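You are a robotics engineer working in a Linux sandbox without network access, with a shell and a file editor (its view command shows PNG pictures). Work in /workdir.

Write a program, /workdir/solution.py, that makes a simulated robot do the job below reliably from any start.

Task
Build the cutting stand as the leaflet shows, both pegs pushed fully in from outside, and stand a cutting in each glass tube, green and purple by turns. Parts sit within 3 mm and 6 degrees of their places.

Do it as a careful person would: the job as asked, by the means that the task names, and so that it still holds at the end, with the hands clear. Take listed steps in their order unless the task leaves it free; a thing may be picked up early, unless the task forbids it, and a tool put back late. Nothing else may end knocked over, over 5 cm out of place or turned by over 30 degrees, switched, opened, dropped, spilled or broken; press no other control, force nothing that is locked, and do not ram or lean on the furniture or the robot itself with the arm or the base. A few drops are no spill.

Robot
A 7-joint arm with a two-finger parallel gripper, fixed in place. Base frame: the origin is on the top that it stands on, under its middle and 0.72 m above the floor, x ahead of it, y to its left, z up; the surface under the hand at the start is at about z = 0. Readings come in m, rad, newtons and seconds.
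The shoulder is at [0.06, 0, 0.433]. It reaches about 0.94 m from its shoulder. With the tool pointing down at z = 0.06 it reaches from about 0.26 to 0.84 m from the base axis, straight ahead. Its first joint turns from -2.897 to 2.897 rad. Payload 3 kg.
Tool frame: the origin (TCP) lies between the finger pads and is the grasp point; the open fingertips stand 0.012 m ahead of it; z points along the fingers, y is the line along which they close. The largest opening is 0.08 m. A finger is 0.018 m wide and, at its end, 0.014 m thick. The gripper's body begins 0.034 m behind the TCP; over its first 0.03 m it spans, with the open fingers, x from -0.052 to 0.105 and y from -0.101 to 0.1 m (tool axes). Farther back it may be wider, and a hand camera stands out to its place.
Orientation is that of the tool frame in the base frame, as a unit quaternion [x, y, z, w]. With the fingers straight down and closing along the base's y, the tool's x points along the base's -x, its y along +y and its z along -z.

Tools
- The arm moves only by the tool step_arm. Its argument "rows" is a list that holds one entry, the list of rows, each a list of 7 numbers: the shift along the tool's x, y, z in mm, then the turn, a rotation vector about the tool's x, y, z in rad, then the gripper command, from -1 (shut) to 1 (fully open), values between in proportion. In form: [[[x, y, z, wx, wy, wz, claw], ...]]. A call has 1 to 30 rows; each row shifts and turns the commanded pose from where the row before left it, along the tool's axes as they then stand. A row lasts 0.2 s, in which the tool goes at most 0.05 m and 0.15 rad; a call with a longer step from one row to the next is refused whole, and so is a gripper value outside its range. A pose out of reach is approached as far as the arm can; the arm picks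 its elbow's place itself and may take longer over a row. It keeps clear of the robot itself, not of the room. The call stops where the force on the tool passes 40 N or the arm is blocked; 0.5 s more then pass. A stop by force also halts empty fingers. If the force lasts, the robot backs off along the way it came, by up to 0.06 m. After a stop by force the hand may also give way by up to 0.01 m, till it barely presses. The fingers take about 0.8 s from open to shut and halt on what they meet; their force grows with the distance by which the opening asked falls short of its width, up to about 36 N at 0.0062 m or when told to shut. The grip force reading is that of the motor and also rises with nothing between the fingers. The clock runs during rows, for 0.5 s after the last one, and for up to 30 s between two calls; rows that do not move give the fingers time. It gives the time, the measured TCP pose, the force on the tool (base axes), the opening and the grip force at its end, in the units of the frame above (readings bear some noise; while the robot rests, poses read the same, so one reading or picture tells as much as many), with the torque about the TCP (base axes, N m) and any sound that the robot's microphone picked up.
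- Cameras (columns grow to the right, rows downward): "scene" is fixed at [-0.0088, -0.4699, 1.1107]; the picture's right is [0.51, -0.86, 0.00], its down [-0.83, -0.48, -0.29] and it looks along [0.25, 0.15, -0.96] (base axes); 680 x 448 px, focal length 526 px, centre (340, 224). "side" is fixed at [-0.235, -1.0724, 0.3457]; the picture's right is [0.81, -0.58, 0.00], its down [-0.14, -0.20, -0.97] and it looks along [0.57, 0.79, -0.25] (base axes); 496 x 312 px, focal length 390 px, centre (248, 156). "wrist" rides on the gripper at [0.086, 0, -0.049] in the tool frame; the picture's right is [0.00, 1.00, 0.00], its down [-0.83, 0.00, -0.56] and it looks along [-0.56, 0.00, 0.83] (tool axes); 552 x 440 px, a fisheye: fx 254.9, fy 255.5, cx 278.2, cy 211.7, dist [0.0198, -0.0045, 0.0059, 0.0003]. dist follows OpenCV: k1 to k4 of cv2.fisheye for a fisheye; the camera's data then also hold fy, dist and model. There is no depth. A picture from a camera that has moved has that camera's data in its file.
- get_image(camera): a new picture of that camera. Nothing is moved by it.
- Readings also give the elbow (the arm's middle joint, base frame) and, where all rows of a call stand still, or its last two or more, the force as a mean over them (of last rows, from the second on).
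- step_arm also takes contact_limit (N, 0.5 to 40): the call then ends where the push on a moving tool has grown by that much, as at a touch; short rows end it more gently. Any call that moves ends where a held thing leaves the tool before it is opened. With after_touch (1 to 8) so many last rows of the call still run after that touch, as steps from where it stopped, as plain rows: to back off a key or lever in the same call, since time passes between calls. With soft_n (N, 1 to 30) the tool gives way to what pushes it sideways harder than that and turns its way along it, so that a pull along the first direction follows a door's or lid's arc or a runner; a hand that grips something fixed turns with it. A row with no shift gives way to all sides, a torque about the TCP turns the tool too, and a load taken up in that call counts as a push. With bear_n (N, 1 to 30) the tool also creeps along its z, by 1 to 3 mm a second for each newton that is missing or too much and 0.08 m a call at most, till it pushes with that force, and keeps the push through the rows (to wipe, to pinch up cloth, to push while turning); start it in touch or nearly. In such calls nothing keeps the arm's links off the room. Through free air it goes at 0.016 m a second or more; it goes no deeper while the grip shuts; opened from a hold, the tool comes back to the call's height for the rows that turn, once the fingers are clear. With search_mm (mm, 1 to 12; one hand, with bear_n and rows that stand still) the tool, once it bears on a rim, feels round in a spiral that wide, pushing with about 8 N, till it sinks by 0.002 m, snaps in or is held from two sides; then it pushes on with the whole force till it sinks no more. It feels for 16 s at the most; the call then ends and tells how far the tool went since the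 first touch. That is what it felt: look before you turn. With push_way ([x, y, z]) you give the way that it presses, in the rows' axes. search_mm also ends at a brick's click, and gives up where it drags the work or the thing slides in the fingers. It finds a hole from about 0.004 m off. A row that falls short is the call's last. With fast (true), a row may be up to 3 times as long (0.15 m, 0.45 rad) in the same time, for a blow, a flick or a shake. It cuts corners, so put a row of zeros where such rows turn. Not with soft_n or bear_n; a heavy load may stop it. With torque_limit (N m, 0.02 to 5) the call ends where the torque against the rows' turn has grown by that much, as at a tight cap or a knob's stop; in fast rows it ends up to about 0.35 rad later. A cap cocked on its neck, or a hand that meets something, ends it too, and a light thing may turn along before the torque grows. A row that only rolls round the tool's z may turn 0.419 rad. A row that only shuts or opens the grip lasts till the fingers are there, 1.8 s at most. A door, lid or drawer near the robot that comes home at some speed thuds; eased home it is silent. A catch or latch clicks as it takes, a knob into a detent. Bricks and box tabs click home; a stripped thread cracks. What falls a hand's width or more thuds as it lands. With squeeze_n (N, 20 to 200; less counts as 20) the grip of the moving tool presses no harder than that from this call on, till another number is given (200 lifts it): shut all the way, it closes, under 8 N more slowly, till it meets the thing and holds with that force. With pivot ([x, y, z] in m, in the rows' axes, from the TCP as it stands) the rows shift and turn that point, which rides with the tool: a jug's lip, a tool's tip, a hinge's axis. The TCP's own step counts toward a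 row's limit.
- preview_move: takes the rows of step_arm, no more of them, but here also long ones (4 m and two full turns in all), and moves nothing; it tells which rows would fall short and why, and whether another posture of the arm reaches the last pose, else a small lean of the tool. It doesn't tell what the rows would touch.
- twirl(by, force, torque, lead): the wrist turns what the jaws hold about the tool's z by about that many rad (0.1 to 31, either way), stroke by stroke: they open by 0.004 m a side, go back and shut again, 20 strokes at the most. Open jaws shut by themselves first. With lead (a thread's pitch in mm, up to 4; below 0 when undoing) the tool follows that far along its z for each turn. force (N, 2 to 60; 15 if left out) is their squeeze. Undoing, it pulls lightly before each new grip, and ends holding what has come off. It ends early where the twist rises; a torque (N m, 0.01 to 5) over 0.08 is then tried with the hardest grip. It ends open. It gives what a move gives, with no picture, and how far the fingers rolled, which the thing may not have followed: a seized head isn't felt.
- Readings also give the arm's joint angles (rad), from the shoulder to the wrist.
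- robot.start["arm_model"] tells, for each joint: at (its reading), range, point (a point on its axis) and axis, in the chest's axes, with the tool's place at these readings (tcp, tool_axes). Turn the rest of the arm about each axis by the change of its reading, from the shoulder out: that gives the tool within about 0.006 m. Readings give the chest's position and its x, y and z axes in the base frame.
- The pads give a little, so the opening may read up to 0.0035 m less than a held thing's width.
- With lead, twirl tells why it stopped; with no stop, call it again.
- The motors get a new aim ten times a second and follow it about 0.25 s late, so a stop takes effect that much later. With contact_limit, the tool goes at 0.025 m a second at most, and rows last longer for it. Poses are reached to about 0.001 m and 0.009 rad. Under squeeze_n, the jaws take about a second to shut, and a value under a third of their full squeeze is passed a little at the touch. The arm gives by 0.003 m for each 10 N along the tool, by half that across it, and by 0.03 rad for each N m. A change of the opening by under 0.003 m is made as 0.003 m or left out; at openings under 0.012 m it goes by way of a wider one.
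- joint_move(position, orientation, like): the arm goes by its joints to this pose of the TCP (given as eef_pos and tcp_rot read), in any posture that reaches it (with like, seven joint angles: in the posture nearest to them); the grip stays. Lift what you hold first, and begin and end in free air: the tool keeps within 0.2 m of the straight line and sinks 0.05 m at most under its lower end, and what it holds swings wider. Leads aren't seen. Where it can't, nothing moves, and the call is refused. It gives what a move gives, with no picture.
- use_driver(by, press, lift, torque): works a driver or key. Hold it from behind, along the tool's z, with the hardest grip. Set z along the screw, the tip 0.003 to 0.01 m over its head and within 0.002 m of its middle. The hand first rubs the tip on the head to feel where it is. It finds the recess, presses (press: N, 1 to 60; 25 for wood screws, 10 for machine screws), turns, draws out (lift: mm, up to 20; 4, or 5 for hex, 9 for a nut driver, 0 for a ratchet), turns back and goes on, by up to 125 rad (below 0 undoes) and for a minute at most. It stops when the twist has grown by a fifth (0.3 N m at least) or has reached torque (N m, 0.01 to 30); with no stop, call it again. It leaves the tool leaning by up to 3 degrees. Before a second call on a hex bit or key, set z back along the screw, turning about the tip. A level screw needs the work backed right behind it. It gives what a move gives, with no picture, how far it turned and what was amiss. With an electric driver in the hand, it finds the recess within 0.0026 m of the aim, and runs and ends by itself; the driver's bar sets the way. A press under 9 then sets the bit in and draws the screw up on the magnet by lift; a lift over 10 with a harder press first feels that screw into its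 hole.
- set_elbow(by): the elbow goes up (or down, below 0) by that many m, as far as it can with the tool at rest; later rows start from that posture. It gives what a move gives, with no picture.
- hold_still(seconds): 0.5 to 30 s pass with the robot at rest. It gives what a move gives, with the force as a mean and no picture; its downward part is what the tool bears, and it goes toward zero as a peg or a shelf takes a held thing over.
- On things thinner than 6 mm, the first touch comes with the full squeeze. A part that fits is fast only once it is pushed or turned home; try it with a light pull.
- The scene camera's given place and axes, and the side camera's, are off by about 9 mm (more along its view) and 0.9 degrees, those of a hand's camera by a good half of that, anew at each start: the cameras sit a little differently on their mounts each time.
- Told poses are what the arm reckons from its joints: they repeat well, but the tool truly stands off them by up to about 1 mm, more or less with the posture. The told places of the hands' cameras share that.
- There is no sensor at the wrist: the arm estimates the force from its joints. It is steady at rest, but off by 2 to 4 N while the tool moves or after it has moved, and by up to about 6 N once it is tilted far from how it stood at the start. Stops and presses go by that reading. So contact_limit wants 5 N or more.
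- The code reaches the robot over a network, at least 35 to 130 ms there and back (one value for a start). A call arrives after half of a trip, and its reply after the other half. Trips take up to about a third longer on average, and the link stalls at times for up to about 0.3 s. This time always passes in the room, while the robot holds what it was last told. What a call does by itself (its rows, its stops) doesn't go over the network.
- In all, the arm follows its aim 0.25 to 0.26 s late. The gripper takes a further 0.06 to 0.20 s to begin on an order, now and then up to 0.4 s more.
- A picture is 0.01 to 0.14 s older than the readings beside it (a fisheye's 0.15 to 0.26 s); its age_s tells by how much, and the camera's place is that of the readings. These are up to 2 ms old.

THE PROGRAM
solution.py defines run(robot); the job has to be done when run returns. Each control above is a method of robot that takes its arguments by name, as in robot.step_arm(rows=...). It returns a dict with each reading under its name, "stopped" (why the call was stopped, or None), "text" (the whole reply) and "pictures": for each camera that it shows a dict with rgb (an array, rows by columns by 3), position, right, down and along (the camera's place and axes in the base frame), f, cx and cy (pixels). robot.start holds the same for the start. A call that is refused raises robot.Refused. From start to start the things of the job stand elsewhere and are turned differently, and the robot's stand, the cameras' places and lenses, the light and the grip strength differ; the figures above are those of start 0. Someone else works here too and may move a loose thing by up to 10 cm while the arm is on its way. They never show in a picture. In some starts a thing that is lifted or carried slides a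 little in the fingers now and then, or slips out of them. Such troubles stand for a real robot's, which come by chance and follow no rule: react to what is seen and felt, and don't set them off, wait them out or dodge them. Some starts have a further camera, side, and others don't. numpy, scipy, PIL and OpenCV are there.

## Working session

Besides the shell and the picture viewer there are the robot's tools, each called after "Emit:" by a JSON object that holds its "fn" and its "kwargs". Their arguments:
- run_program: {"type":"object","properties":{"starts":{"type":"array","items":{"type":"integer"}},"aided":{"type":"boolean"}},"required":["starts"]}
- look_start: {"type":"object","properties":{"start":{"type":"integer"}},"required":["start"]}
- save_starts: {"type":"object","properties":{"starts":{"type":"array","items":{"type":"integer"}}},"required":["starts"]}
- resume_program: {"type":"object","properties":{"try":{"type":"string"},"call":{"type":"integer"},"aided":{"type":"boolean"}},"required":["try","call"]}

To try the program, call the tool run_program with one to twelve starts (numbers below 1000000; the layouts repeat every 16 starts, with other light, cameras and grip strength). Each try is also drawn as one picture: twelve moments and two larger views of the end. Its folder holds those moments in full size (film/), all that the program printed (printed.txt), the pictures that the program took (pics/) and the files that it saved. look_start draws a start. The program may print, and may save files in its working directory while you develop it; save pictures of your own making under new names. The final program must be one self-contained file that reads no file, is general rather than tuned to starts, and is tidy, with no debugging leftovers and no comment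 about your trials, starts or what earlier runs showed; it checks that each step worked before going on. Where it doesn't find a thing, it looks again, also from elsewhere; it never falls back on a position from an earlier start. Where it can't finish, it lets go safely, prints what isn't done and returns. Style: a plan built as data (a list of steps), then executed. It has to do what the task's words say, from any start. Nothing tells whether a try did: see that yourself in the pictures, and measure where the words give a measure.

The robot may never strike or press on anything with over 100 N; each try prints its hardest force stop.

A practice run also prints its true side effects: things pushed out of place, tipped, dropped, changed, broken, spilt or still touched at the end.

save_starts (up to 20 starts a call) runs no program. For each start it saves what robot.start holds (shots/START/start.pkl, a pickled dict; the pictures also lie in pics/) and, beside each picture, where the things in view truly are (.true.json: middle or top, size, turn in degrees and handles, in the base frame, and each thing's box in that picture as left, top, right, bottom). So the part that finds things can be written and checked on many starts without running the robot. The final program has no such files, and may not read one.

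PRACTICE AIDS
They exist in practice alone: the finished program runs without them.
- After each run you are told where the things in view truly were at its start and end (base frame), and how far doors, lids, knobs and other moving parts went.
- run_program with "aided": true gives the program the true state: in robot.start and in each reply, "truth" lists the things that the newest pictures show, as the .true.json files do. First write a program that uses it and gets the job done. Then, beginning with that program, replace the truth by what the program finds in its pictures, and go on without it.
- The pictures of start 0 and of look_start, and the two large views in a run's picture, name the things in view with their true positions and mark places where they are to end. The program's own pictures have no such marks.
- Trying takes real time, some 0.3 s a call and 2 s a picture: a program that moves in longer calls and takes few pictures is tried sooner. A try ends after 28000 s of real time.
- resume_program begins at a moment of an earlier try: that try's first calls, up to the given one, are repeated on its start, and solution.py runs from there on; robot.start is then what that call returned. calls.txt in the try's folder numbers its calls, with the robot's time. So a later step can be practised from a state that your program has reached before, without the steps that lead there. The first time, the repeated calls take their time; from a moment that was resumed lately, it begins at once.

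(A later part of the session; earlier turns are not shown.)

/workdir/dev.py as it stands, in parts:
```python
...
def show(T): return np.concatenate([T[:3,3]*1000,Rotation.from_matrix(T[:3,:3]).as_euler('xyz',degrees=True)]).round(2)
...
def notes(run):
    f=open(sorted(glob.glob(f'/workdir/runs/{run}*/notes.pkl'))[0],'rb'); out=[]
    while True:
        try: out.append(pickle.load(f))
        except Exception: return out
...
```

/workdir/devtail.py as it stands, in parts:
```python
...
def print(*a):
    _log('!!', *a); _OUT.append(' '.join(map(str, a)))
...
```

```bash
cd /workdir && cat src/30_reach.py; sed -n 1,130p src/70_bench.py
```

```text
# ---------------------------------------------------------------- the arm's geometry

SHOULDER = np.array([0.06, 0.0, 0.433])
UPPER_ARM, FOREARM = np.array([0.0825, 0, 0.316]), np.array([-0.0825, 0, 0.384])
WRIST_OFFSET, HAND_LENGTH = 0.088, 0.207
Q_LOW = np.array([-2.862, -1.727, -2.862, 0.105, -2.862, -0.575, -3.647])
Q_HIGH = np.array([2.862, 1.727, 2.862, 3.036, 2.862, 3.124, 2.076])
# Balls that cover the links: link, place in its axes, radius (mm).
BALLS = np.array([
    [0, 0, 0, -170, 62], [0, 0, -25, -100, 66], [0, 0, -62, -30, 66], [0, 0, -66, 0, 64],
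    [1, 0, 66, 0, 64], [1, 0, 62, 30, 66], [1, 0, 25, 100, 66], [1, 0, 0, 160, 62],
    [2, -82, 0, -100, 62], [2, -50, 25, -55, 64], [2, 0, 56, 0, 58],
    [3, 0, -56, 0, 58], [3, -50, -25, 55, 64], [3, -82, 0, 100, 62],
    [4, 0, 0, -235, 60], [4, 0, 42, -185, 54], [4, 0, 76, -135, 40], [4, 0, 84, -85, 40], [4, 0, 76, -40, 46],
    [4, 0, 70, 0, 54],
    [5, 0, 5, 0, 56], [5, -44, 0, -5, 58], [5, -88, 0, -10, 54], [5, -88, 0, 40, 50]])
BALL_LINK, BALL_AT, BALL_RADIUS = BALLS[:, 0], BALLS[:, 1:4] * MM, BALLS[:, 4] * MM


def about(axis, angle):
    """Rotation matrices about one of the three axes."""
    R = np.zeros(np.shape(angle) + (3, 3))
    i, j = (axis + 1) % 3, (axis + 2) % 3
    R[..., axis, axis] = 1
    R[..., i, i] = R[..., j, j] = np.cos(angle)
    R[..., j, i], R[..., i, j] = np.sin(angle), -np.sin(angle)
    return R


def wrap(angle, middle=0.0):
    return (angle - middle + np.pi) % (2 * np.pi) - np.pi + middle


def forward(q):
    """The tool's pose and the middles of the balls, for a stack of postures."""
    turns = [about(2, q[..., 0])]
    for joint in range(1, 7):
        turns.append(turns[-1] @ about(1 if joint % 2 else 2, q[..., joint]))
    elbow = SHOULDER + turns[2] @ UPPER_ARM
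    wrist = elbow + turns[3] @ FOREARM
    tool = pose(wrist - WRIST_OFFSET * turns[5][..., 0] + HAND_LENGTH * turns[6][..., 2])
    tool[..., :3, :3] = turns[6]
    origins = [SHOULDER, SHOULDER, elbow, elbow, wrist, wrist]
    return tool, np.stack([origins[link] + turns[link] @ at for link, at in zip(BALL_LINK, BALL_AT)], -2)


def postures(T, last=np.linspace(Q_LOW[6] + 0.02, Q_HIGH[6] - 0.02, 100)):
    """The postures that reach a pose of the tool, at these angles of the last joint."""
    R6 = T[:3, :3] @ about(2, -last)
    span = T[:3, 3] - HAND_LENGTH * T[:3, 2] + WRIST_OFFSET * R6[..., 0] - SHOULDER
    a, b = np.linalg.norm(UPPER_ARM), np.linalg.norm(FOREARM)
    straight = np.arctan2(UPPER_ARM[0], UPPER_ARM[2]) - np.arctan2(FOREARM[0], FOREARM[2])
    found = []
    with np.errstate(invalid="ignore"):
        q4 = straight + np.arccos(((span ** 2).sum(-1) - a * a - b * b) / (2 * a * b))
        span4 = UPPER_ARM @ about(1, q4) + FOREARM
        span6 = np.einsum("nji,nj->ni", R6, span)
        swing = np.arccos(span4[:, 2] / np.hypot(span6[:, 0], span6[:, 2]))
        for side in (1, -1):
            q6 = wrap(np.arctan2(-span6[:, 0], span6[:, 2]) + side * swing, 1.27)
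            span5 = np.einsum("nij,nj->ni", about(1, q6), span6)
            q5 = wrap(np.arctan2(span4[:, 1], span4[:, 0]) - np.arctan2(span5[:, 1], span5[:, 0]))
            R3 = R6 @ about(1, -q6) @ about(2, -q5) @ about(1, -q4)
            for lean in (1, -1):
                q1 = np.arctan2(lean * R3[:, 1, 2], lean * R3[:, 0, 2])
                q3 = np.arctan2(lean * R3[:, 2, 1], -lean * R3[:, 2, 0])
                found.append(np.stack([q1, lean * np.arccos(R3[:, 2, 2].clip(-1, 1)), q3, q4, q5, q6, last], -1))
        q = np.concatenate(found)
        return q[((q > Q_LOW) & (q < Q_HIGH)).all(-1)]


def strain(q):
    """How awkward postures are: near a joint's limit, stretched out, or twisted away from elbow-up."""
    spare = np.minimum(q - Q_LOW, Q_HIGH - q)
    spare[..., 3] = np.minimum(3 * (Q_HIGH[3] - q[..., 3]), q[..., 3] - 0.6)
    return (8 * (np.maximum(0.4 - spare, 0) ** 2).sum(-1) + 0.25 * q[..., 2] ** 2 + 0.12 * q[..., 4] ** 2
            + 0.4 * np.maximum(np.abs(q[..., 0]) - 2.0, 0))


def follow(q, poses):
    """The posture q and those that follow it along these poses; None where the arm can't go on smoothly."""
    path = [q]
    for T in poses:
        options = postures(T, q[6] + np.linspace(-0.5, 0.5, 41))
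        jump = np.linalg.norm(options - q, axis=-1)
        if not len(options) or jump.min() > 0.9:
            return None
        q = options[np.argmin(jump + 0.3 * strain(options))]
        path.append(q)


def spare_reach(poses):
    """By how much poses are within reach, by a quick test that passes all that the arm can reach, and some more."""
    span = poses[..., :3, 3] - HAND_LENGTH * poses[..., :3, 2] - SHOULDER
    along = (span * poses[..., :3, 2]).sum(-1)
    across = np.sqrt(np.maximum((span ** 2).sum(-1) - along ** 2, 0))
    return np.minimum(0.718 - np.hypot(along, across - WRIST_OFFSET), np.hypot(along, across + WRIST_OFFSET) - 0.22)


def line_up(corners, shift=0.012, turn=0.1):
    """Poses close together along the straight ways from each of these poses to the next."""
    poses = [corners[0][None]]
    for A, B in zip(corners, corners[1:]):
        distance, angle = gap(A, B)
        count = int(np.ceil(max(distance / shift, angle / turn, 1e-6)))
        poses.append(blend(A, B, np.arange(1, count + 1) / count))
    return np.concatenate(poses)


# ---------------------------------------------------------------- free room

FAR = 0.03      # gaps are measured up to this
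ARM_MARGIN, SWING_MARGIN = 0.012, 0.025
CHANCE = np.random.default_rng(0)       # for the stops on a way round things
LEAST_GAP = {"mounting": 3.0, "leaflet": 4.0, "counter": 8.0, "cutting": -9.0}     # mm; leaves may be brushed


def placed(poses, shape):
    """Middles, axes and half sizes of a shape's blocks at each of these poses."""
    blocks = np.array(shape.blocks)
    middle = np.einsum("kij,mj->kmi", poses[:, :3, :3], blocks[:, :3]) + poses[:, None, :3, 3]
    return (middle.reshape(-1, 3), np.repeat(poses[:, :3, :3], len(blocks), 0), np.tile(blocks[:, 3:], (len(poses), 1)))


def block_gaps(a, b):
    """At least how far blocks are apart, pair by pair, by their separating axes."""
    (middle_a, axes_a, half_a), (middle_b, axes_b, half_b) = a, b
    R = axes_a.transpose(0, 2, 1) @ axes_b
    t = np.einsum("nki,nk->ni", axes_a, middle_b - middle_a)
    size, i, j = np.abs(R), [1, 2, 0], [2, 0, 1]
    faces_a = np.abs(t) - half_a - np.einsum("nij,nj->ni", size, half_b)
    faces_b = np.abs(np.einsum("nij,ni->nj", R, t)) - half_b - np.einsum("nij,ni->nj", size, half_a)
    crossed = (np.abs(t[:, j, None] * R[:, i] - t[:, i, None] * R[:, j])
               - half_a[:, i, None] * size[:, j] - half_a[:, j, None] * size[:, i]
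               - half_b[:, None, i] * size[:, :, j] - half_b[:, None, j] * size[:, :, i])
    sine = np.sqrt(np.maximum(1 - R ** 2, 1e-9))
    crossed = np.where(sine > 0.05, crossed / sine, -1).reshape(-1, 9)
    return np.hstack([faces_a, faces_b, crossed]).max(1)


def ball_gaps(middles, radii, blocks):
    """Gaps between balls (..., balls, 3) and blocks, as (..., balls, blocks)."""
    centre, axes, half = blocks
    off = np.abs(np.einsum("...nk,nki->...ni", middles[..., None, :] - centre, axes)) - half
    return np.linalg.norm(np.maximum(off, 0), axis=-1) - radii[:, None]


class Room:
    """The blocks of these bodies, to be kept clear of."""

    def __init__(self, bodies):
        parts = [placed(body.at()[None], body.shape) for body in bodies]
        self.blocks = tuple(np.concatenate(column) for column in zip(*parts))
        self.extent = np.einsum("nij,nj->ni", np.abs(self.blocks[1]), self.blocks[2])
        self.kinds = np.array([body.kind for body in bodies for _ in body.shape.blocks])
        self.least = np.array([LEAST_GAP.get(kind, 0.7) * MM for kind in self.kinds])

    def gaps(self, poses, shape, far=FAR):
        """For a shape at each of these poses, the gap to each block of the room, up to far."""
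        middle, axes, half = placed(poses, shape)
        extent = np.einsum("nij,nj->ni", np.abs(axes), half) + far
        near = np.ones((len(middle), len(self.extent)), bool)
        for axis in range(3):
            near &= np.abs(middle[:, axis, None] - self.blocks[0][:, axis]) < extent[:, axis, None] + self.extent[:, axis]
        mine, theirs = np.nonzero(near)
        gaps = np.full(near.shape, far)
        gaps[mine, theirs] = block_gaps((middle[mine], axes[mine], half[mine]), [c[theirs] for c in self.blocks])
        return gaps.reshape(len(poses), -1, len(self.extent)).min(1).clip(None, far)

    def tightness(self, poses, shape, exempt=None):
        """A cost for each pose that grows as the shape comes near to blocks, and is infinite where it's too near.

        exempt gives for each block a gap that is accepted as it is.
        """
        chunks = np.array_split(poses, len(poses) // 800 + 1)
        gaps = np.concatenate([self.gaps(chunk, shape, 0.016) for chunk in chunks if len(chunk)] or [self.least[None][:0]])
        if exempt is not None:
            gaps[gaps >= exempt] = FAR
        cost = np.where(self.kinds == "cutting", 0.5 - gaps / 0.008, 1 - (gaps - self.least) / 0.007).clip(0) ** 2
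        return np.where((gaps < self.least).any(1), np.inf, cost.sum(1))

    def gap(self, poses, shape):
        return self.gaps(poses, shape).min(1)

    def arm_gap(self, q, loads):
        """For a stack of postures, the least gap round the arm's links: to the room, to each other and to the loads.

        loads lists the shapes that go with the tool, each with its pose in the tool's axes.
        """
        tool, balls = forward(q)
        column, inner, outer, wrist = BALL_LINK <= 1, BALL_LINK <= 2, BALL_LINK >= 2, BALL_LINK >= 4
        apart = np.linalg.norm(balls[:, column, None] - balls[:, None, wrist], axis=-1)
        least = (apart - BALL_RADIUS[column, None] - BALL_RADIUS[wrist]).min((1, 2)) + 0.01
        tall = self.blocks[0][:, 2] + self.extent[:, 2] > balls[:, outer, 2].min() - BALL_RADIUS.max() - FAR
        gaps = ball_gaps(balls[:, outer], BALL_RADIUS[outer], [c[tall] for c in self.blocks])
        least = np.minimum(least, gaps.min((1, 2), initial=FAR))
        for shape, T in loads:
            back = inv(tool @ T)
            local = np.einsum("kij,knj->kni", back[:, :3, :3], balls[:, inner]) + back[:, None, :3, 3]
            least = np.minimum(least, ball_gaps(local, BALL_RADIUS[inner], placed(np.eye(4)[None], shape)).min((1, 2)))
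        return least

    def load_gap(self, tools, loads):
        return np.min([self.gap(tools @ T, shape) for shape, T in loads], 0)

    def posture_gap(self, q, loads):
        return np.minimum(self.load_gap(forward(q)[0], loads), self.arm_gap(q, loads))

    def posture_path(self, corners, loads, near=None):
        """The easiest postures along these poses of the tool that keep clear, with their cost; or (inf, None)."""
        options = postures(corners[0])
        cost = strain(options) + (0 if near is None else 0.12 * np.abs(options - near).sum(-1))
        options, cost = options[np.argsort(cost)], np.sort(cost)
        poses = line_up(corners, 0.05, 0.3)[1:]
        for _ in range(6):
            if not len(options):
                break
            if self.arm_gap(options[:1], loads)[0] > ARM_MARGIN:
                path = follow(options[0], poses)
                if path is not None and self.arm_gap(path, loads).min() > ARM_MARGIN:
                    return cost[0] - strain(path[0]) + strain(path).max(), path
            other = np.abs(options - options[0]).max(-1) > 0.5
            options, cost = options[other], cost[other]
        return np.inf, None

    def swing_clear(self, a, b, loads):
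        """Whether the arm can go straight by its joints from one posture to another."""
        q = np.linspace(a, b, int(np.abs(b - a).max() / 0.035) + 3)
        places = forward(q)[0][:, :3, 3]
        share = np.clip((places - places[0]) @ unit(places[-1] - places[0]), 0, np.linalg.norm(places[-1] - places[0]))
        stray = np.linalg.norm(places - places[0] - share[:, None] * unit(places[-1] - places[0]), axis=-1)
        if stray.max() > 0.17 or places[:, 2].min() < places[[0, -1], 2].min() - 0.035:
            return False
        gaps, gone = self.posture_gap(q, loads), np.abs(q - a).max(-1)
        leeway = np.minimum(gaps[0] + 0.05 * gone, gaps[-1] + 0.05 * gone[::-1]) - 0.002
        return bool((gaps >= np.minimum(SWING_MARGIN, leeway)).all())

    def exits(self, q, loads):
        """Postures in freer air, near and far, that the tool reaches from this one on a straight line."""
        tool, found = forward(q)[0], []
        ways = [EZ, -tool[:3, 2]] + [unit(up * EZ + heading(turn * DEG)) for up in (2, 0.6) for turn in range(0, 360, 45)]
        lines = pose(np.arange(27)[:, None] * 0.01 * np.array(ways)[:, None]) @ tool
        gaps = self.load_gap(lines.reshape(-1, 4, 4), loads).reshape(len(ways), -1)
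        for length in (6, 15, 26):
            least = gaps[:, :length + 1].min(1)
            cost = np.array(ways) @ -EZ - 150 * gaps[:, length] - 60 * least
            for index in np.argsort(cost):
                path = follow(q, lines[index, length % 5 + 5:length + 1:5]) if least[index] > min(gaps[0, 0] - MM, 0.005) else None
                if path is not None and self.arm_gap(path[1:], loads).min() > ARM_MARGIN:
                    found.append(path[-1])
                    break
        return found

    def shortest(self, first, stops, last, loads, barred):
        """The shortest way by these stops from the first of the first postures to the last of the last; or None."""
        nodes, queue, reached = [*first, *stops, *last], [(0.0, 0, 0, False, [])], set()
        while queue:
            length, i, j, straight, legs = heapq.heappop(queue)
            if j in reached or any(np.abs(np.array([nodes[i], nodes[j]]) - leg).max() < 0.1 for leg in barred if j):
                continue
            if j and not straight and not self.swing_clear(nodes[i], nodes[j], loads):
                continue
            reached.add(j)
            if j == len(nodes) - 1:
                return [(nodes[k], straight) for k, straight in legs]
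            for k in set(range(len(nodes))) - reached:
                tight = j == 0 and k < len(first) or k == len(nodes) - 1 and j >= len(nodes) - len(last)
                for straight in {False, tight}:
                    cost = np.abs(nodes[k] - nodes[j]).max() * (1 + 4 * straight) + 0.5 + 2 * straight
                    heapq.heappush(queue, (length + cost, j, k, straight, legs + [(k, straight)]))
        return None

    def route(self, start, goal, loads, barred):
        """A short way from one posture to another that has none of the barred legs; None if there is none.

        Each leg is a posture, and whether it takes a careful straight move of the tool, as in a tight spot.
        """
        legs = self.shortest([start], [], [goal], loads, barred)
        if legs:
            return legs
        first, last = [start] + self.exits(start, loads), self.exits(goal, loads) + [goal]
        hubs = [np.array([np.arctan2(*(forward(q)[0][:3, 3] - SHOULDER)[1::-1]).clip(-2.6, 2.6), -0.2, 0, 2.15, 0, 1.19, q[6]])
                for q in (start, goal)]
        known = np.array(first + hubs + last)
        stops = np.array(hubs + [(a + b) / 2 for a in first[-2:] for b in last[-3:-1]])
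        for count in (0, 80, 400, 800):
            a, b = known[CHANCE.integers(len(known), size=(2, count))]
            more = a + CHANCE.uniform(size=(count, 1)) ** 2 * (b - a) + CHANCE.normal(scale=0.3, size=(count, 7))
            stops = np.concatenate([stops, more.clip(Q_LOW + 0.1, Q_HIGH - 0.1)])
            legs = self.shortest(first, stops[self.posture_gap(stops, loads) >= SWING_MARGIN], last, loads, barred)
            if legs:
                return legs
        return None


# ---------------------------------------------------------------- what stands where

FLAT = spread([8, 8, 0.8], [0.25, 0.25, 4])     # a thing that lies on the table, its place roughly known
MOUNT_SPREAD = spread([5, 5, 9], 0.8)
GOOD_MATCH = 0.74
Sighting = collections.namedtuple("Sighting", "quality view body T points pixels")
CUTTINGS = {"green": 3, "purple": 2}
BOARD_AREA = ((-190, 190), (-40, 300), 20)      # mm; where the cuttings are looked for first
# The ways in which a kind of part may rest on a level surface.
RESTS = {"end": [spot(0, 0, TENON), spot(0, 0, 5.9) @ pose(turn=np.pi / 2 * EY)], "rail": [spot(0, 0, RAIL_THICK / 2)],
         "peg": [spot(0, 0, 6.9)], "tube": [np.eye(4), spot(0, 0, TUBE_RADIUS) @ pose(turn=np.pi / 2 * EY)]}


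def in_axes(T, wide):
    """A spread, as seen from the axes T."""
    return np.sqrt(wide.reshape(2, 3) ** 2 @ T[:3, :3] ** 2).ravel()


def middle_of(body):
    return placed(body.at()[None], body.shape)[0].mean(0)


class Bench:
    """The things on the table as far as they are known, and ways to look at them and to get about among them."""

    def __init__(self, arm):
        self.arm = arm
        self.table, self.mounting = Body("table", table_shape()), Body("mounting", mounting_shape())
        self.bodies = [self.table, self.mounting]
        self.board, self.tray = Body("board", board_shape()), Body("tray", tray_shape())
        self.base, self.leaflet = Body("base", base_shape()), Body("leaflet", leaflet_shape())
        self.parts = [Body("lower rail", rail_shape(40.6), spot(0, 0, 20), self.tray, "rail"),
                      Body("top rail", rail_shape(28.8), spot(0, 87, 20), self.tray, "rail")]
        self.parts += [Body("end", end_shape(), spot(x, -90, 26, 90), self.tray) for x in (5, 85)]
        self.parts += [Body("peg", peg_shape(), spot(x, -92.5, 15, 90), self.tray) for x in (-112, -67)]
        self.parts += [Body("tube", tube_shape(), spot(x, 0, SHEET), self.board) for x in RACK_HOLES]
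        self.counter = Body("counter", counter_shape(), parent=self.board)
        self.rests = {self.board: np.eye(4), self.tray: np.eye(4), self.base: spot(0, 0, BASE_TOP), self.leaflet: LEAFLET_LEAN}
        self.sightings = []
        self.tried = []         # poses of the tool at which taking a part has failed
        self.haunts = {}        # for each lost thing, a block round the place where it may be

    def group(self, body):
        """A body with all that ride on it."""
        return [body] + [b for b in self.parts if b is not body and body in b.chain()]

    def held(self):
        return [body for body in self.bodies if body.parent is self.arm.hand]

    def room(self, without=()):
        return Room([body for body in self.bodies if body.parent is not self.arm.hand and body not in without])

    def loads(self):
        return [(self.arm.hand.shape, np.eye(4))] + [(body.shape, body.T) for body in self.held()]

    def air(self):
        """The room for quick moves: it also spares the places where lost things may be."""
        return Room([body for body in self.bodies if body.parent is not self.arm.hand] + list(self.haunts.values()))

    def go(self, q):
        """Takes the arm to a posture through free air."""
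        arm, barred = self.arm, []
        for _ in range(6):
            route = self.air().route(arm.q, q, self.loads(), barred)
            if route is None:
                break
            for stop, straight in route:
                start = arm.q
                if not (arm.glide([forward(stop)[0]], touch=12) if straight else arm.swing(stop)):
                    break
            else:
                return
            if arm.stopped and self.held() and arm.width < arm.opening + 0.0007:
                raise Trouble("the part in the hand was lost on the way")
            if arm.stopped:
                arm.glide([forward((arm.q + start) / 2)[0]], touch=15)
                raise Trouble("the arm met something on its way")
            barred.append(np.array([start, stop]))
        raise Trouble("no free way for the arm")

    def vantage(self, points, distance, taken=(), floor=0.0, steep=1.0, facing=None, stem=None):
        """A posture from which the hand's camera sees these points, from another side than the views taken.

        floor is the tool's least height; facing is the normal of a plane that shouldn't be seen edge-on; stem is the
        direction of a line that is best seen square-on.
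        """
        centre, lens = points.mean(0), self.arm.first["wrist"]
        sides = [EZ] + [np.cos(up * DEG) * heading(round_ * DEG) + np.sin(up * DEG) * EZ
                        for up in (75, 60, 45, 30) for round_ in range(0, 360, 30)]
        options = list(itertools.product(sides, (1, 0.75, 1.35), np.arange(8) * 45 * DEG))
        side, scale, roll = (np.array(column) for column in zip(*options))
        cameras = np.array([frame(centre + s * k * distance, -s, np.cross(s, EX + 0.01 * EY)) for s, k, _ in options])
        tools = cameras @ turned(roll) @ inv(CAMERA)
        cost = 2 * np.abs(np.log(scale)) + steep * np.arccos(side[:, 2]) ** 2
        if facing is not None:
            cost += 5 * (np.abs(side @ facing) < 0.24)
        for view in taken:
            cost += 3 * np.exp((side @ unit(view.eye - centre) - 1) / 0.12) + 0.3 * tools[:, :3, 0] @ view.tool[:3, 0]
        if stem is not None:
            cost += 4 * (side @ stem) ** 2
            for view in taken:
                cost += 4 * (unit(np.cross(side, stem)) @ unit(np.cross(view.eye - centre, stem))) ** 4
        room, loads = self.air(), self.loads()
        able = np.nonzero((spare_reach(tools) > 0) & (tools[:, 2, 3] > floor))[0]
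        able = able[room.load_gap(tools[able], loads) > SWING_MARGIN]
        least, best = np.inf, None
        for index in able[np.argsort(cost[able])][:260]:
            if cost[index] > least:
                break
            total = cost[index] + 6 * (1 - lens.imagined(tools[index]).shows(points, self.bodies).mean())
            if total < least:
                effort, path = room.posture_path([tools[index]], loads, self.arm.q)
                if total + 0.6 * effort < least:
                    least, best = total + 0.6 * effort, path[0]
        if best is None:
            raise Trouble("no place to look from")
        return best

    def look_at(self, points, *wishes, **more):
        self.go(self.vantage(points, *wishes, **more))
        return self.arm.look()

    @staticmethod
    def patch(T, x, y, z):
        """A grid of points in a body's axes, given by their ranges in mm."""
        return carry(T, np.array(list(itertools.product(np.linspace(*x, 5), np.linspace(*y, 4), [z]))) * MM)

    @staticmethod
```

```bash
cd /workdir && cat > t106.py <<'EOF'
from dev import *
N=notes('073_start30038')
for n,t,st in N:
    if 497<=n<=513: print(n,t,show(st['tool']))
st=[s for n,t,s in N if n==500][0]
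for (name,kind,col,W,T,par),k in zip(st['bodies'],st['known']): print(name,k,show(W),par)
for s in (counter_shape,leaflet_shape,table_shape,mounting_shape): print(s.__name__,np.array(s().blocks)*1000)
EOF
./py t106.py; grep -n "def counter_shape" -B1 -A8 src/10_shapes.py; grep -n "def leaflet_shape" -B3 -A14 src/10_shapes.py; sed -n 130,348p src/70_bench.py; head -12 runs/073_start30038/log.txt; cat t24.py
```

```text
497 recognise [ 107.2   663.8    75.3  -179.83    2.4   175.76]
500 width [ 109.9   664.1    17.1  -179.86    2.41  175.76]
505 === step [ 533.2   314.5   300.8   179.81   -1.38 -145.67]
508     held [ 525.9   309.8    76.9   179.82   -0.55 -145.61]
510 === step [ 544.6   313.6    79.    179.96    6.34 -147.09]
513     held [ 315.3   279.7   287.6   178.81  -62.02 -157.52]
513     stand [ 315.3   279.7   287.6   178.81  -62.02 -157.52]
table True [0. 0. 0. 0. 0. 0.] None
mounting True [0. 0. 0. 0. 0. 0.] None
counter True [336.16 702.74  -0.27  -0.05   0.03  91.25] None
board True [335.65 703.     0.     0.     0.    91.29] None
tube True [319.87 392.48  18.     0.29  -0.18 -23.44] base
tube True [326.01 432.13  18.09   0.14   0.02   6.56] base
tube True [ 314.28  353.06   18.     -0.11   -0.03 -173.44] base
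tube True [308.21 313.45  17.93  -0.23   0.01 126.56] base
tube True [302.61 274.01  17.87   0.14  -0.01 111.56] base
tray True [ 286.38   17.13   -0.15    0.08    0.15 -176.47] None
lower rail True [314.29 352.95  50.98   0.14   0.07 -98.45] base
top rail True [314.28 352.93  93.     0.25   0.06 -98.46] base
end True [331.5  469.82  22.12   0.06  -0.   -98.15] base
end True [296.72 236.41  21.8    0.2   -0.13 -98.39] base
peg True [295.62 229.22 106.14   0.1   -0.42  82.42] base
peg True [332.3  476.17 106.44  -0.13   0.18 -98.33] base
base True [314.17 353.06  21.98  -0.06  -0.07  81.56] None
leaflet True [100.32 435.05   4.67 -29.89   0.35  91.85] None
green cutting True [319.19 434.88  24.16  -4.79   4.44 -94.25] base
green cutting True [ 116.42  588.22    9.34  -81.7   -73.4  -115.76] None
green cutting True [ 150.05  657.43   10.84   85.97   67.86 -102.83] None
purple cutting True [182.19 891.29   1.87 -82.63 -53.03 133.9 ] None
purple cutting True [254.77 407.92   2.16  78.65  68.88 -94.53] None
counter_shape [[277.5 812.   92.5 622.5 388.   92.5]
 [277.5 940.  225.  622.5 260.  225. ]]
leaflet_shape [[  0.   85.  148.5 210.   85.  148.5]]
table_shape [[   0.    0. -100. 2000. 2000.  100.]]
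mounting_shape [[ -25.5   43.    84.   172.5  174.    16. ]
 [-163.   170.   650.    32.    32.   550. ]
 [   0.     0.    34.   110.    45.    34. ]
 [   0.     0.    34.    85.    85.    34. ]
 [   0.     0.    34.    45.   110.    34. ]
 [  -6.     0.   145.    96.    96.    45. ]
 [  50.     0.   175.    80.    62.    75. ]]
249-
250:def counter_shape():
251-    """The kitchen counter with what stands on it, in the board's axes."""
252-    return Shape(opaque=False).solid([-345, 424, 0], [900, 1200, 185]).solid([-345, 680, 0], [900, 1200, 450])
253-
254-
255-def mounting_shape():
256-    """The robot's plate with the pedestal and the pole, and the arm's foot, in the base frame."""
257-    s = Shape().solid([-198, -131, 68], [147, 217, 100]).solid([-195, 138, 100], [-131, 202, 1200])
258-    for x, y in ((110, 45), (85, 85), (45, 110)):
238-LEAFLET_LEAN = pose([0, 0, 0.003], -30 * DEG * EX)
239-
240-
241:def leaflet_shape():
242-    """Origin in the middle of the lower edge, z up the page, y behind it, where its prop and foot are."""
243-    s = Shape(14.0).solid([-210, 0, 0], [210, 170, 297]).oblong([0, 0, 148.5], [210, 0, 148.5], 1, 1, -1)
244-    s.oblong([101.5, 0, 46], [91, 0, 28], 1, 0, -1)
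245-    for height in (96, 183, 269):
246-        s.line([-200, 0, height], [200, 0, height], -EY)
247-    return s
248-
249-
250-def counter_shape():
251-    """The kitchen counter with what stands on it, in the board's axes."""
252-    return Shape(opaque=False).solid([-345, 424, 0], [900, 1200, 185]).solid([-345, 680, 0], [900, 1200, 450])
253-
254-
255-def mounting_shape():
    @staticmethod
    def outline(body):
        """Points on and just over a body."""
        corners = np.array(list(itertools.product((-1, 1), repeat=3)))
        points = np.concatenate([block[:3] + corners * (block[3:] + MM) for block in body.shape.blocks])
        if body.kind == "cutting":
            points = np.concatenate([SPINE[::2], LEAVES[::4]])
        return carry(body.at(), points)

    # ------------------------------------------------------------ the first survey

    def spy(self, body, views, centre, reach, yaws, cell, least=GOOD_MATCH):
        """Looks for a large thing with its riders in each of the views, and notes where it shows in them."""
        members = [b for b in self.group(body) if b.kind not in ("peg", "tube", "cutting")]
        others = [b for b in self.bodies if b not in members]
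        place, pieces, sightings = body.T, len(body.shape.points), []
        grace = 0.08 * (body is self.base and len(members) > 3)     # much of a built stand lies in shade or behind glass
        for view in views:
            options = []
            for T in [place] + [T for _, T in scan(members, [self.rests[body]], centre, reach, yaws, [view], cell, 3)]:
                if any(gap(T, b.T)[0] < 0.17 for b in (self.board, self.tray, self.base) if b in others):
                    continue
                body.T = T
                found = fit([view], [(body, T, spread(8, [1, 1, 4]))], others + members, (5, 3, 2))
                match = pooled({member: found[member] for member in members})
                quality = match.share * match.count / (match.count + 0.04 * pieces + 1) + grace * (T is place)
                if quality > least - grace and match.count > 0.35 * pieces:
                    points = thinned(np.concatenate([view.edges(b, others + members)[:, 2] for b in members]), 16)
                    options.append(Sighting(quality, view, body, self.levelled(body), carry(inv(body.T), points), view.project(points)))
            if options:
                sightings.append(max(options, key=lambda sighting: sighting.quality))
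                place = max(sightings, key=lambda sighting: sighting.quality).T
        body.T = place
        self.sightings += sightings
        return bool(sightings)

    def levelled(self, body):
        """The pose in which a large thing would rest exactly."""
        T = turned(yaw_of(body.T)) @ self.rests[body]
        T[:2, 3] = body.T[:2, 3]
        return T

    def calibrate(self, views):
        """Sets the cameras' mounts and the large things' places so that they agree with the sightings and the views."""
        sightings = [seen for seen in self.sightings if np.less(gap(seen.T, seen.body.T), (0.04, 15 * DEG)).all()]
        mounts = list(dict.fromkeys(seen.view.mount for seen in sightings))
        large = {body: self.levelled(body) for body in self.rests}

        def misses(x):
            for mount, (shift, turn) in zip(mounts, x[3 * len(large):].reshape(-1, 2, 3) * MOUNT_SPREAD.reshape(2, 3)):
                mount.T = pose(shift, turn)
            for (body, T), (dx, dy, yaw) in zip(large.items(), 0.03 * x.reshape(-1, 3)):
                body.T = turned(yaw) @ T
                body.T[:3, 3] = T[:3, 3] + [dx, dy, 0]
            return np.concatenate([(seen.view.project(carry(seen.body.T, seen.points)) - seen.pixels).ravel()
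                                   for seen in sightings] + [x])

        misses(least_squares(misses, np.zeros(3 * len(large) + 6 * len(mounts)), loss="soft_l1", max_nfev=40).x)
        free = [(b, self.levelled(b), spread(4, 1) if b is self.leaflet else FLAT) for b in large]
        return fit(views, free + [(mount, np.eye(4), MOUNT_SPREAD) for mount in mounts], self.bodies, (4, 3, 2, 2))

    def find_layout(self):
        """Finds the board, the tray, the base and the leaflet roughly, from high above."""
        arm, scene = self.arm, self.arm.first["scene"]
        middle = scene.on_level(scene.centre, 0)
        if arm.T[2, 3] < 0.35:
            arm.glide([moved(arm.T, (0.36 - arm.T[2, 3]) * EZ)], 0.1)
        ceiling = Body("unknown", Shape(opaque=False).solid([-2000, -2000, 0], [2000, 2000, 290]))
        ceiling.T = frame(SHOULDER * [1, 1, 0], EZ, middle - SHOULDER) @ spot(2130, 0, 0)
        self.bodies.append(ceiling)
        places = [middle + 0.25 * heading(angle * DEG) * (angle > 0) for angle in (0, 360, 120, 240, 60, 180, 300)]
        views, taken = [scene], []
        for place in places:
            taken.append(self.look_at(self.patch(pose(place), (-200, 200), (-200, 200), 0), 0.52, taken[-1:], 0.33, 3))
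            views = views[len(taken) > 1:] + [taken[-1], arm.look("scene")]
            least = GOOD_MATCH - 0.02 * min(len(taken) - 1, 4)      # a blurred picture of a dark thing matches less well
            for body in (self.board, self.tray, self.base):
                if body not in self.bodies and self.spy(body, views, middle, 0.65, np.arange(120) * 3 * DEG, 0.004, least):
                    self.bodies += self.group(body)
            if self.board in self.bodies and self.leaflet not in self.bodies:
                behind, yaws = carry(self.board.T, [-0.28, 0.25, 0]), yaw_of(self.board.T) + steps(24, 2) * DEG
                if self.spy(self.leaflet, views + taken[:-1], behind, 0.26, yaws, 0.004, least):
                    self.bodies.append(self.leaflet)
            missing = [body.name for body in self.rests if body not in self.bodies]
            if not missing:
                self.bodies[self.bodies.index(ceiling)] = self.counter
                return taken
            views = views[:1] if len(taken) == 1 else []
        raise Trouble("not found: " + ", ".join(missing))

    def survey(self):
        """Measures where everything stands, and with that how the cameras truly sit."""
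        views = self.find_layout()
        tour = [(self.tray, ((-130, 130), (-110, 110), 25), 0.27, 2), (self.base, ((-135, 135), (-40, 40), 1), 0.26, 1),
                (self.board, BOARD_AREA, 0.36, 4)]
        for body, area, distance, count in tour:
            taken, facing = [], body.T[:3, 1] if body is self.board else None
            for _ in range(count):
                taken.append(self.look_at(self.patch(body.T, *area), distance, taken, 0.2, 1, facing))
                self.spy(body, taken[-1:], body.T[:3, 3], 0.13, yaw_of(body.T) + steps(30, 1.5) * DEG, 0.002)
            views += taken
        self.calibrate(views + [self.arm.look("scene")])
        self.counter.ride(None)
        if self.base.T[:2, 0] @ self.base.T[:2, 3] < 0:
            self.base.T = self.base.T @ turned(np.pi)
        self.find_plants(views[-5:])

    def find_plants(self, views):
        """Finds the cuttings on and around the board, with further views if some don't show in these."""
        centre, racked = carry(self.board.T, [0, 0.13, 0.05]), [self.board.T @ spot(x, 115, SHEET) for x in RACK_HOLES]
        area = self.patch(self.board.T, *BOARD_AREA)
        for colour, count in CUTTINGS.items():
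            found = find_cuttings(colour, views, self.bodies, centre, 0.42, racked)
            with contextlib.suppress(Trouble):
                for _ in range(3):
                    if len(found) < count:
                        views = views[1:] + [self.look_at(area, 0.4, views, 0.24, 0.5, self.board.T[:3, 1])]
                        found = max(find_cuttings(colour, views, self.bodies, centre, 0.42, racked), found, key=len)
            for cutting in found[:count]:
                self.bodies.append(cutting)
                x, y, _ = carry(inv(self.board.T), middle_of(cutting))
                cutting.ride(self.board if max(abs(x), abs(y - 0.065)) < 0.13 else None)
            self.parts += found[:count] + [Body(f"{colour} cutting", cutting_shape(), self.board.T, None, "cutting", colour)
                                           for _ in range(count - len(found))]

    # ------------------------------------------------------------ things that have moved

    def suspect(self, body, stray):
        """Keeps quick moves away from where a thing may be: up to stray (mm) from its last place."""
        axes = turned(yaw_of(body.at()))
        points = carry(inv(axes), np.concatenate([self.outline(member) for member in self.group(body)])) / MM
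        self.haunts[body] = Body("haunt", Shape().solid(points.min(0) - [stray, stray, 500], points.max(0) + [stray, stray, 0]), axes)

    def lose(self, body):
        """Notes that a thing isn't where it was thought to be."""
        if body.parent not in (self.tray, self.board):
            body.ride(None)
        gone = self.group(body)
        self.bodies = [other for other in self.bodies if other not in gone]

    def twin(self, body):
        """Whether a body stands in the place of another one of its kind."""
        return any(other.kind == body.kind and other is not body and np.linalg.norm(middle_of(other) - middle_of(body)) < 0.012
                   for other in self.bodies)

    def spy_part(self, part, views, centre, reach):
        """Looks for a rigid part in the views; tells whether it was found. A tube may have dropped into a hole."""
        last, bodies, glass = part.T, self.bodies + [part], part.kind == "tube"
        rests = [moved(rest, level * MM * EZ) for rest in RESTS[part.kind] for level in (0, SHEET, 15, BASE_TOP)]
        yaws = np.arange(0, 360, 3 if part.kind == "rail" else 7.5) * DEG
        holes = [self.board.T @ spot(x, 0, SHEET) for x in RACK_HOLES] + [self.base.T @ spot(x, 0, -CUP_DEPTH) for x in HOLES]
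        best, place = GOOD_MATCH - 0.12, None
        for T in [last] + holes * glass + [T for _, T in scan([part], rests, centre, reach, yaws, views, reach / 90, 12)]:
            part.T = T
            match = fit(views, [(part, T, in_axes(T, spread([3, 3, 4], 5)))], bodies, (6, 4, 3, 2, 2))[part]
            quality = match.share * match.count / (match.count + 0.06 * len(part.shape.points) + 2)
            if glass:
                buried = ball_gaps(middle_of(part)[None, None], np.zeros(1), self.room().blocks).min() < 0.002
                quality += np.clip(3 * veil(part, views, bodies) - 0.2, -0.4, 0.2) - buried
            note("  candidate", part.name, round(quality, 2), match, show(part.T))  # dev
            if quality > best and not self.twin(part):
                best, place = quality, part.T
        part.T = last if place is None else place
        for T in holes[:len(RACK_HOLES)] * (glass and place is not None):
            if np.linalg.norm(middle_of(part) - carry(T, TUBE_LENGTH / 2 * MM * EZ)) < 0.012:
                part.parent, part.T = self.board, inv(self.board.T) @ T
        return place is not None

    def spy_cutting(self, cutting, views, centre, reach):
        """Looks for a cutting in the views; tells whether it was found."""
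        last = cutting.T
        for found in find_cuttings(cutting.colour, views, self.bodies, centre, reach + 0.09, [last]):
            cutting.T = found.T
            if not self.twin(cutting):
                return True
        cutting.T = last
        return False

    def locate(self, body):
        """Looks for a thing where it was last, and then farther and farther from there; tells whether it was found."""
        last = middle_of(body) * [1, 1, 0]
        areas = [(last, 0.15), (last, 0.3)] + [(last + 0.33 * heading(angle * DEG), 0.2) for angle in range(0, 360, 60)]
        for centre, reach in areas[:2] if body in self.rests else areas:
            views, area = [], self.patch(pose(centre), (-800 * reach, 800 * reach), (-800 * reach, 800 * reach), 20)
            with contextlib.suppress(Trouble):
                for _ in range(4 if body.kind == "cutting" else 2):
                    views.append(self.look_at(area, 0.14 + 0.8 * reach, views, 0.2))
            if len(views) < 2:
                continue
            if body in self.rests:
                found = self.spy(body, views, centre, reach, yaw_of(body.T) + steps(88, 2) * DEG, 0.003)
            else:
                found = (self.spy_cutting if body.kind == "cutting" else self.spy_part)(body, views, centre, reach)
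            note("search", body.name, found, show(body.T))  # dev
            if found:
                return True
        return False

    def moved_along(self, part):
        """Looks whether the tray or the board that a lost part was on has moved; if not, the part counts as loose."""
        carrier, place, last = part.parent, part.T, part.parent.T
        part.ride(None)
        self.suspect(carrier, 60)
        self.locate(carrier)
        del self.haunts[carrier]
        distance, angle = gap(last, carrier.T)
        if distance > 0.005 or angle > 2.5 * DEG:
            part.parent, part.T = carrier, place
        else:
            carrier.T = last
        return part.parent is not None

    def search(self, body):
        """Tries to find a lost thing again; tells whether it was found."""
        found = body.parent and self.moved_along(body) or self.locate(body)
        if found:
            self.haunts.pop(body, None)
            self.bodies += self.group(body)
        return found
[0] === step survey of the table t 0 cpu 0
[27] === step room round the base t 49.3 cpu 30
[27] === step end in the base t 49.3 cpu 30
[27] take end True (np.float64(0.4), array([  0.,   0.,  86., 180.,  30.,  90.]))
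[31] recognise end Match(share=0.8150752373431859, count=95) [ 0.31  0.22  0.4  -0.02  0.04  0.66]
[34] width 0.012 squeeze 30.7 off [ 0.26 -0.53 -0.37  0.02 -0.29  0.13]
[39]     held 0.83 64 [-0.46  0.33  0.74  0.11  0.35  0.06]
[39]     stand 0.87 145 False [314.   352.76  21.89  -0.21   0.03  81.9 ] lean -0.0
[40]   gate 18.0 tip 0 [0. 0. 0.]
[41]       land [-0.18 -0.85]
[42]     held 0.84 68 [-0.56  0.31  0.8   0.15  0.37 -0.11]
[42]     stand 0.88 134 False [313.77 352.73  21.88  -0.13   0.03  81.9 ] lean -0.0
from dev import *
def bench_at(run,n):
    L,N=run_data(run); st=[x for x in N if x[0]<=n][-1][2]
    m=n
    while isinstance(L[m][2],str) or 'eef_pos' not in L[m][2]: m-=1
    class R: start=dict(L[m][2]); Refused=Trouble
    R.start['pictures']=L[0][2]['pictures']
    arm=Arm(R); arm.first={c:View(p,arm.mounts[c],toolof(L[0][2]),.08) for c,p in L[0][2]['pictures'].items()}
    bench=Bench(arm); w=Builder(bench)
    for k,T in st['mounts'].items(): arm.mounts[k].T=T
    pool=[bench.board,bench.tray,bench.base,bench.leaflet,bench.counter]+bench.parts+bench.bodies
    by={'hand':arm.hand,'board':bench.board,'tray':bench.tray,'base':bench.base,None:None}
    every=[]; bench.bodies=[]
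    for (name,kind,col,W,T,par),known in zip(st['bodies'],st['known']):
        c=[b for b in pool if b.name==name]
        if c: b=c[0]; pool.remove(b)
        else: b=Body(name,cutting_shape(),kind=kind,colour=col); bench.parts.append(b)
        b.T,b.parent=T,by[par]; every.append(b)
        if known: bench.bodies.append(b)
        if par=='hand': w.part=b
    arm.opening=st['opening']; w.anchor=st['anchor']; w.way_out=st['way_out']
    if st['grip']: w.grip=Grip(*st['grip'])
    for k,T in st['homes']: w.homes[every[k]]=T
    return w
if __name__=='__main__':
    w=bench_at('013_start4',574); b=w.bench; L,_=run_data('013_start4')
    for n in range(568,575): print(n,show(toolof(L[n][2])),np.array(L[n][2]['joint angles']),L[n][2]['stopped'])
    q=np.array(L[569][2]['joint angles']); room=b.room(); loads=b.loads()
    print(show(forward(q)[0]), room.arm_gap(q[None],loads), room.load_gap(forward(q[None])[0],loads))
    step=PLAN[5][3]; put=w.plan_put(seat_of(step,'tube',b.base.T)); print(put.q, show(forward(put.q)[0]))
    print(room.arm_gap(put.q[None],loads), room.load_gap(forward(put.q[None])[0],loads))
    print(list(itertools.islice(room.routes(q,put.q,loads),2)))
```

Emit:
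{"fn": "look_start", "kwargs": {"start": 30038}}

```text
time_s: 0.0
eef_pos: [-0.0268, 0.4404, 0.3189]
tcp_rot: [0.0, 1.0, 0.0, 0.0]
force: [0.0, 0.0, 0.0]
ft_torque: [0.0, 0.0, 0.0]
width: 0.08
grasp_force: 0.0
joint angles: [1.091, -0.157, 0.682, 2.532, 0.147, 0.737, 1.656]
elbow: [0.0202, 0.036, 0.7552]
chest position: [0.0001, -0.0002, 0.4327]
chest axes: [[1.0, -0.0002, 0.0], [0.0002, 1.0, 0.0], [0.0, 0.0, 1.0]]
pictures: runs/074_start30038/pics/000_scene.png, runs/074_start30038/pics/000_wrist.png, runs/074_start30038/pics/000_side.png
```

```bash
cd /workdir && cat > solution.py <<'EOF'
def run(robot):
    s=robot.start
    print(s['text'][:900])
    robot.get_image(camera='scene')
    robot.get_image(camera='side')
EOF
cat mkres.py restore.py; cat src/55_plan.py | sed -n 1,150p
```

```text
"""python mkres.py run n extra.py : dev build that restores the bench as noted at call n, then runs go(worker) of extra.py"""
import sys,pickle,base64,subprocess,glob
run,n,extra=sys.argv[1],int(sys.argv[2]),sys.argv[3]
f=open(sorted(glob.glob(f'/workdir/runs/{run}*/notes.pkl'))[0],'rb'); N=[]
while True:
    try: N.append(pickle.load(f))
    except Exception: break
st=[x for x in N if x[0]<=n][-1]
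print('state from note',st[0],st[1])
code=f'''
import base64 as _b64
_STATE=_pickle.loads(_b64.b64decode({base64.b64encode(pickle.dumps(st[2]))!r}))
'''+open('/workdir/restore.py').read()+open(extra).read()
open('/tmp/extra_res.py','w').write(code)
subprocess.run(['/workdir/build.sh','dev','/tmp/extra_res.py'])
def restore(robot):
    r = robot.hold_still(seconds=0.5)
    robot.start = dict(r); robot.start['pictures'] = {c: robot.get_image(camera=c)['pictures'][c] for c in ('wrist', 'scene')}
    arm = Arm(robot); bench = Bench(arm); w = Builder(bench)
    for k, T in _STATE['mounts'].items(): arm.mounts[k].T = T
    pool = [bench.board, bench.tray, bench.base, bench.leaflet, bench.counter] + bench.parts + bench.bodies
    by = {'hand': arm.hand, 'board': bench.board, 'tray': bench.tray, 'base': bench.base, None: None}
    every = []; bench.bodies = []
    for (name, kind, col, W, T, par), known in zip(_STATE['bodies'], _STATE['known']):
        c = [b for b in pool if b.name == name]
        if c: b = c[0]; pool.remove(b)
        else: b = Body(name, cutting_shape(), kind=kind, colour=col); bench.parts.append(b)
        b.T, b.parent = T, by[par]; every.append(b)
        if known: bench.bodies.append(b)
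        if par == 'hand': w.part = b
    arm.opening = _STATE['opening']; w.anchor = _STATE['anchor']; w.way_out = _STATE['way_out']
    if _STATE['grip']: w.grip = Grip(*_STATE['grip'])
    for k, T in _STATE['homes']: w.homes[every[k]] = T
    _S['bench'] = bench; _S['worker'] = w
    return w
def carry_on(w, stages=99):
    i, j = _STATE['step']
    for stage in ([PLAN[i][j:]] + PLAN[i + 1:])[:stages]:
        if work_through(stage, w): print('FAILED'); break
def go(w): carry_on(w)
def _run(robot):
    go(restore(robot))
def truths(robot, cams=('wrist', 'scene')):
    out = {}
    for c in cams:
        for t in robot.get_image(camera=c).get('truth', []):
            out[(t['name'], tuple(t['centre']))] = t
    return list(out.values())


# ---------------------------------------------------------------- ways to take a part and to put it

Take = collections.namedtuple("Take", "part grip approach lift q cost")
Put = collections.namedtuple("Put", "goal way retreat q cost")
Slide = collections.namedtuple("Slide", "grip goal q cost")
Seat = collections.namedtuple("Seat", "goals way")      # goals(grip) gives the part's poses and their costs
# How near to the robot and to tall things the stand and the tray may be left, and how far they may be slid and turned.
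LEEWAY = {"base": (0.105, 0.05, (0.02, 0.042, 0.065, 0.09), 36), "tray": (0.078, 0.0, (0.02, 0.042), 24)}
BOARD_MIDDLE = spot(0, 65, 0)


def shifted(T, shifts):
    return [moved(T, shift) for shift in shifts]


class Planner:
    """Finds how a part can be taken from where it is and put at a seat, with the bench as it stands."""

    def __init__(self, bench, part, grazing=False):
        """With grazing, the hand may just touch the table, the board and the leaflet."""
        self.bench, self.part = bench, part
        self.room = bench.room([part])
        if grazing:
            self.room.least[np.isin(self.room.kinds, ("table", "board", "leaflet"))] = -0.3 * MM
        self.outside = bench.room([part] + bench.group(bench.base) + [bench.board] * (part.kind == "tube"))
        self.brush = (4 if part.kind == "cutting" else 1) * MM      # how far the part's blocks may be cut into

    def hand_tightness(self, tools, options):
        """For tool poses, each with its grip, how tight it is for the open hand, and how far from upright."""
        cost = np.where(spare_reach(tools) > 0, 0.6 * np.arccos(-tools[:, 2, 2].clip(-1, 1)) ** 2, np.inf)
        openings = np.array([grip.opening for grip in options])
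        for opening in np.unique(openings):
            some = (openings == opening) & np.isfinite(cost)
            cost[some] += self.room.tightness(tools[some], hand_shape(opening))
        return cost

    def lifts(self):
        """Ways, as shifts, by which the part itself gets free: straight up, or a little up, aside and up."""
        T, shape = self.part.at(), self.part.shape
        resting = self.room.gaps(T[None], shape)[0].clip(None, 0) - 1.5 * self.brush

        def rise(shift, heights, clear):
            return next((shift + h * EZ for h in heights if self.room.gap(moved(T, shift + h * EZ)[None], shape)[0] > clear),
                        shift + heights[-1] * EZ)

        free = rise(0 * EZ, (0.012, 0.026, 0.048), 0.003)
        ways = [[free]] + [[free, free + far * heading(yaw_of(T) + angle * DEG)]
                           for far in (0.03, 0.06, 0.11) for angle in range(0, 360, 45)]
        found = []
        for way in ways:
            way = way + [rise(way[-1], (0.05, 0.075, 0.1, 0.13), SWING_MARGIN)]
            poses = line_up(shifted(T, [0 * EZ] + way), 0.006)
            cost = self.room.tightness(poses, shape, resting).max() + self.room.tightness(poses[-1:], shape)[0]
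            found.append((cost + (len(way) > 2) * (1 + 5 * np.linalg.norm(way[1][:2])), way))
        return sorted((entry for entry in found if np.isfinite(entry[0])), key=lambda entry: entry[0])

    def ways_out(self, tool, hand, T, more=()):
        """The ways, as shifts, by which the open hand gets clear of the part at T, each with its cost."""
        own, back = Room([Body("own", self.part.shape, T)]), -tool[:3, 2]
        if self.part.kind == "cutting" and T[2, 2] > 0.7:       # a rising hand would lift it by its leaves
            level = unit(back * [1, 1, 0])
            ways = [[0.06 * level], [0.045 * level, 0.045 * level + 0.06 * back], [0.045 * level, 0.045 * level + 0.07 * EZ]]
        else:
            ways = [[0.06 * back], [0.06 * EZ], [0.025 * back, 0.025 * back + 0.06 * EZ]]
        for way in (*ways, *more):
            poses = line_up(shifted(tool, [0 * EZ] + way), 0.006)
            cost, gaps = self.room.tightness(poses, hand)[2:].max(), own.gap(poses, hand)
            if np.isfinite(cost) and gaps.min() > min(gaps[0], 0) - self.brush and self.room.gap(poses[-1:], hand)[0] > 0.005:
                yield cost, way

    def take(self, grip, lifts):
        """How to come at the part with a grip and to lift it; None where that can't be done."""
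        tool, hand = self.part.at() @ grip.T, hand_shape(grip.opening)
        for extra, lift in lifts:
            tight = self.room.tightness(line_up(shifted(tool, [0 * EZ] + lift), 0.008), hand_shape(grip.width))
            if np.isfinite(tight.max()):
                for cost, way in self.ways_out(tool, hand, self.part.at(), [lift]):
                    effort, q = self.room.posture_path(shifted(tool, way[::-1] + [0 * EZ] + lift), [(hand, np.eye(4))])
                    if q is not None:
                        return Take(self.part, grip, way[::-1], lift, q[0], extra + tight[2:].max() + cost + effort)
                return None
        return None

    def put(self, grip, goal, way):
        """How to bring the part to a goal along a way of shifts, and to leave it there; None where that can't be done."""
        tool, shape = goal @ grip.T, self.part.shape
        loads = [(hand_shape(grip.width), np.eye(4)), (shape, inv(grip.T))]
        poses = line_up(shifted(tool, way + [0 * EZ]), 0.008)
        resting = self.outside.gaps(goal[None], shape)[0].clip(0) - 2 * MM
        tight = self.room.tightness(poses, loads[0][0]).max() + self.outside.tightness(poses @ loads[1][1], shape, resting).max()
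        if np.isfinite(tight):
            for cost, retreat in self.ways_out(tool, hand_shape(grip.opening), goal):
                effort, q = self.room.posture_path(shifted(tool, way + [0 * EZ] + retreat), loads)
                return None if q is None else Put(goal, way, retreat, q[0], tight + cost + effort)
        return None

    def goals(self, options, seat):
        """Every pair of a grip and a goal at which the hand has room, as (cost, index of the grip, goal)."""
        entries = [(cost, index, goal) for index, grip in enumerate(options) for goal, cost in zip(*seat.goals(grip))]
        costs, indices, goals = (np.array(column) for column in zip(*entries))
        tools = goals @ np.array([grip.T for grip in options])[indices]
        costs = costs + self.hand_tightness(tools, [options[index] for index in indices])
        return [entry for entry in zip(costs, indices, goals) if np.isfinite(entry[0])]

    def best_put(self, options, seat):
        """The best of these grips for putting the part at a seat, and how to do it; (None, None) if none will do."""
        grip, best = None, None
        for cost, index, goal in sorted(self.goals(options, seat), key=lambda entry: entry[0]):
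            if best and cost > best.cost - 0.1:
                break
            put = self.put(options[index], goal, seat.way)
            if put and (not best or cost + put.cost < best.cost):
                grip, best = options[index], put._replace(cost=cost + put.cost)
        return grip, best

    def best_take(self, options, seat):
        """The best way to take the part such that it can then be put at the seat; None if there is none."""
        tools, lifts, own = self.part.at() @ np.array([grip.T for grip in options]), self.lifts(), Room([self.part])
        costs = np.array([grip.cost for grip in options]) + self.hand_tightness(tools, options)
        for failed in self.bench.tried:
            costs += 2 * np.exp(-np.linalg.norm((tools - failed)[:, :3] * [2, 2, 2, 40], axis=(1, 2)))
        order = [index for index in np.argsort(costs)[:np.isfinite(costs).sum()]
                 if own.gap(tools[index, None], hand_shape(options[index].opening))[0] > MM - self.brush]
        takes, puts, best, tried = {}, {}, None, 0
        for batch in np.array_split(order, len(order) // 120 + 1) if order and lifts else ():
            if best:
                break
            pairs = [(costs[batch[k]] + cost, batch[k], goal) for cost, k, goal in self.goals([options[i] for i in batch], seat)]
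            for cost, index, goal in sorted(pairs, key=lambda entry: entry[0]):
                if best and (cost > best.cost - 0.5 or tried > 60):
                    break
                key = np.round(goal @ options[index].T, 3).tobytes()
                if takes.get(index, True) is None or puts.get(key, True) is None:
                    continue
                tried += bool(best)
                if index not in takes:
                    takes[index] = self.take(options[index], lifts)
                if takes[index] and key not in puts:
                    puts[key] = self.put(options[index], goal, seat.way)
                if takes[index] and puts[key] and (not best or cost + takes[index].cost + puts[key].cost < best.cost):
                    best = takes[index]._replace(cost=cost + takes[index].cost + puts[key].cost)
        return best

    def slide(self, options, goal):
        """The best way to slide the part over the table to a goal with one of these grips; None if there is none."""
        group, found = self.bench.group(self.part), []
        room, riders = self.bench.room(group), Room(group[1:] + [self.bench.table])
        for grip in options:
```

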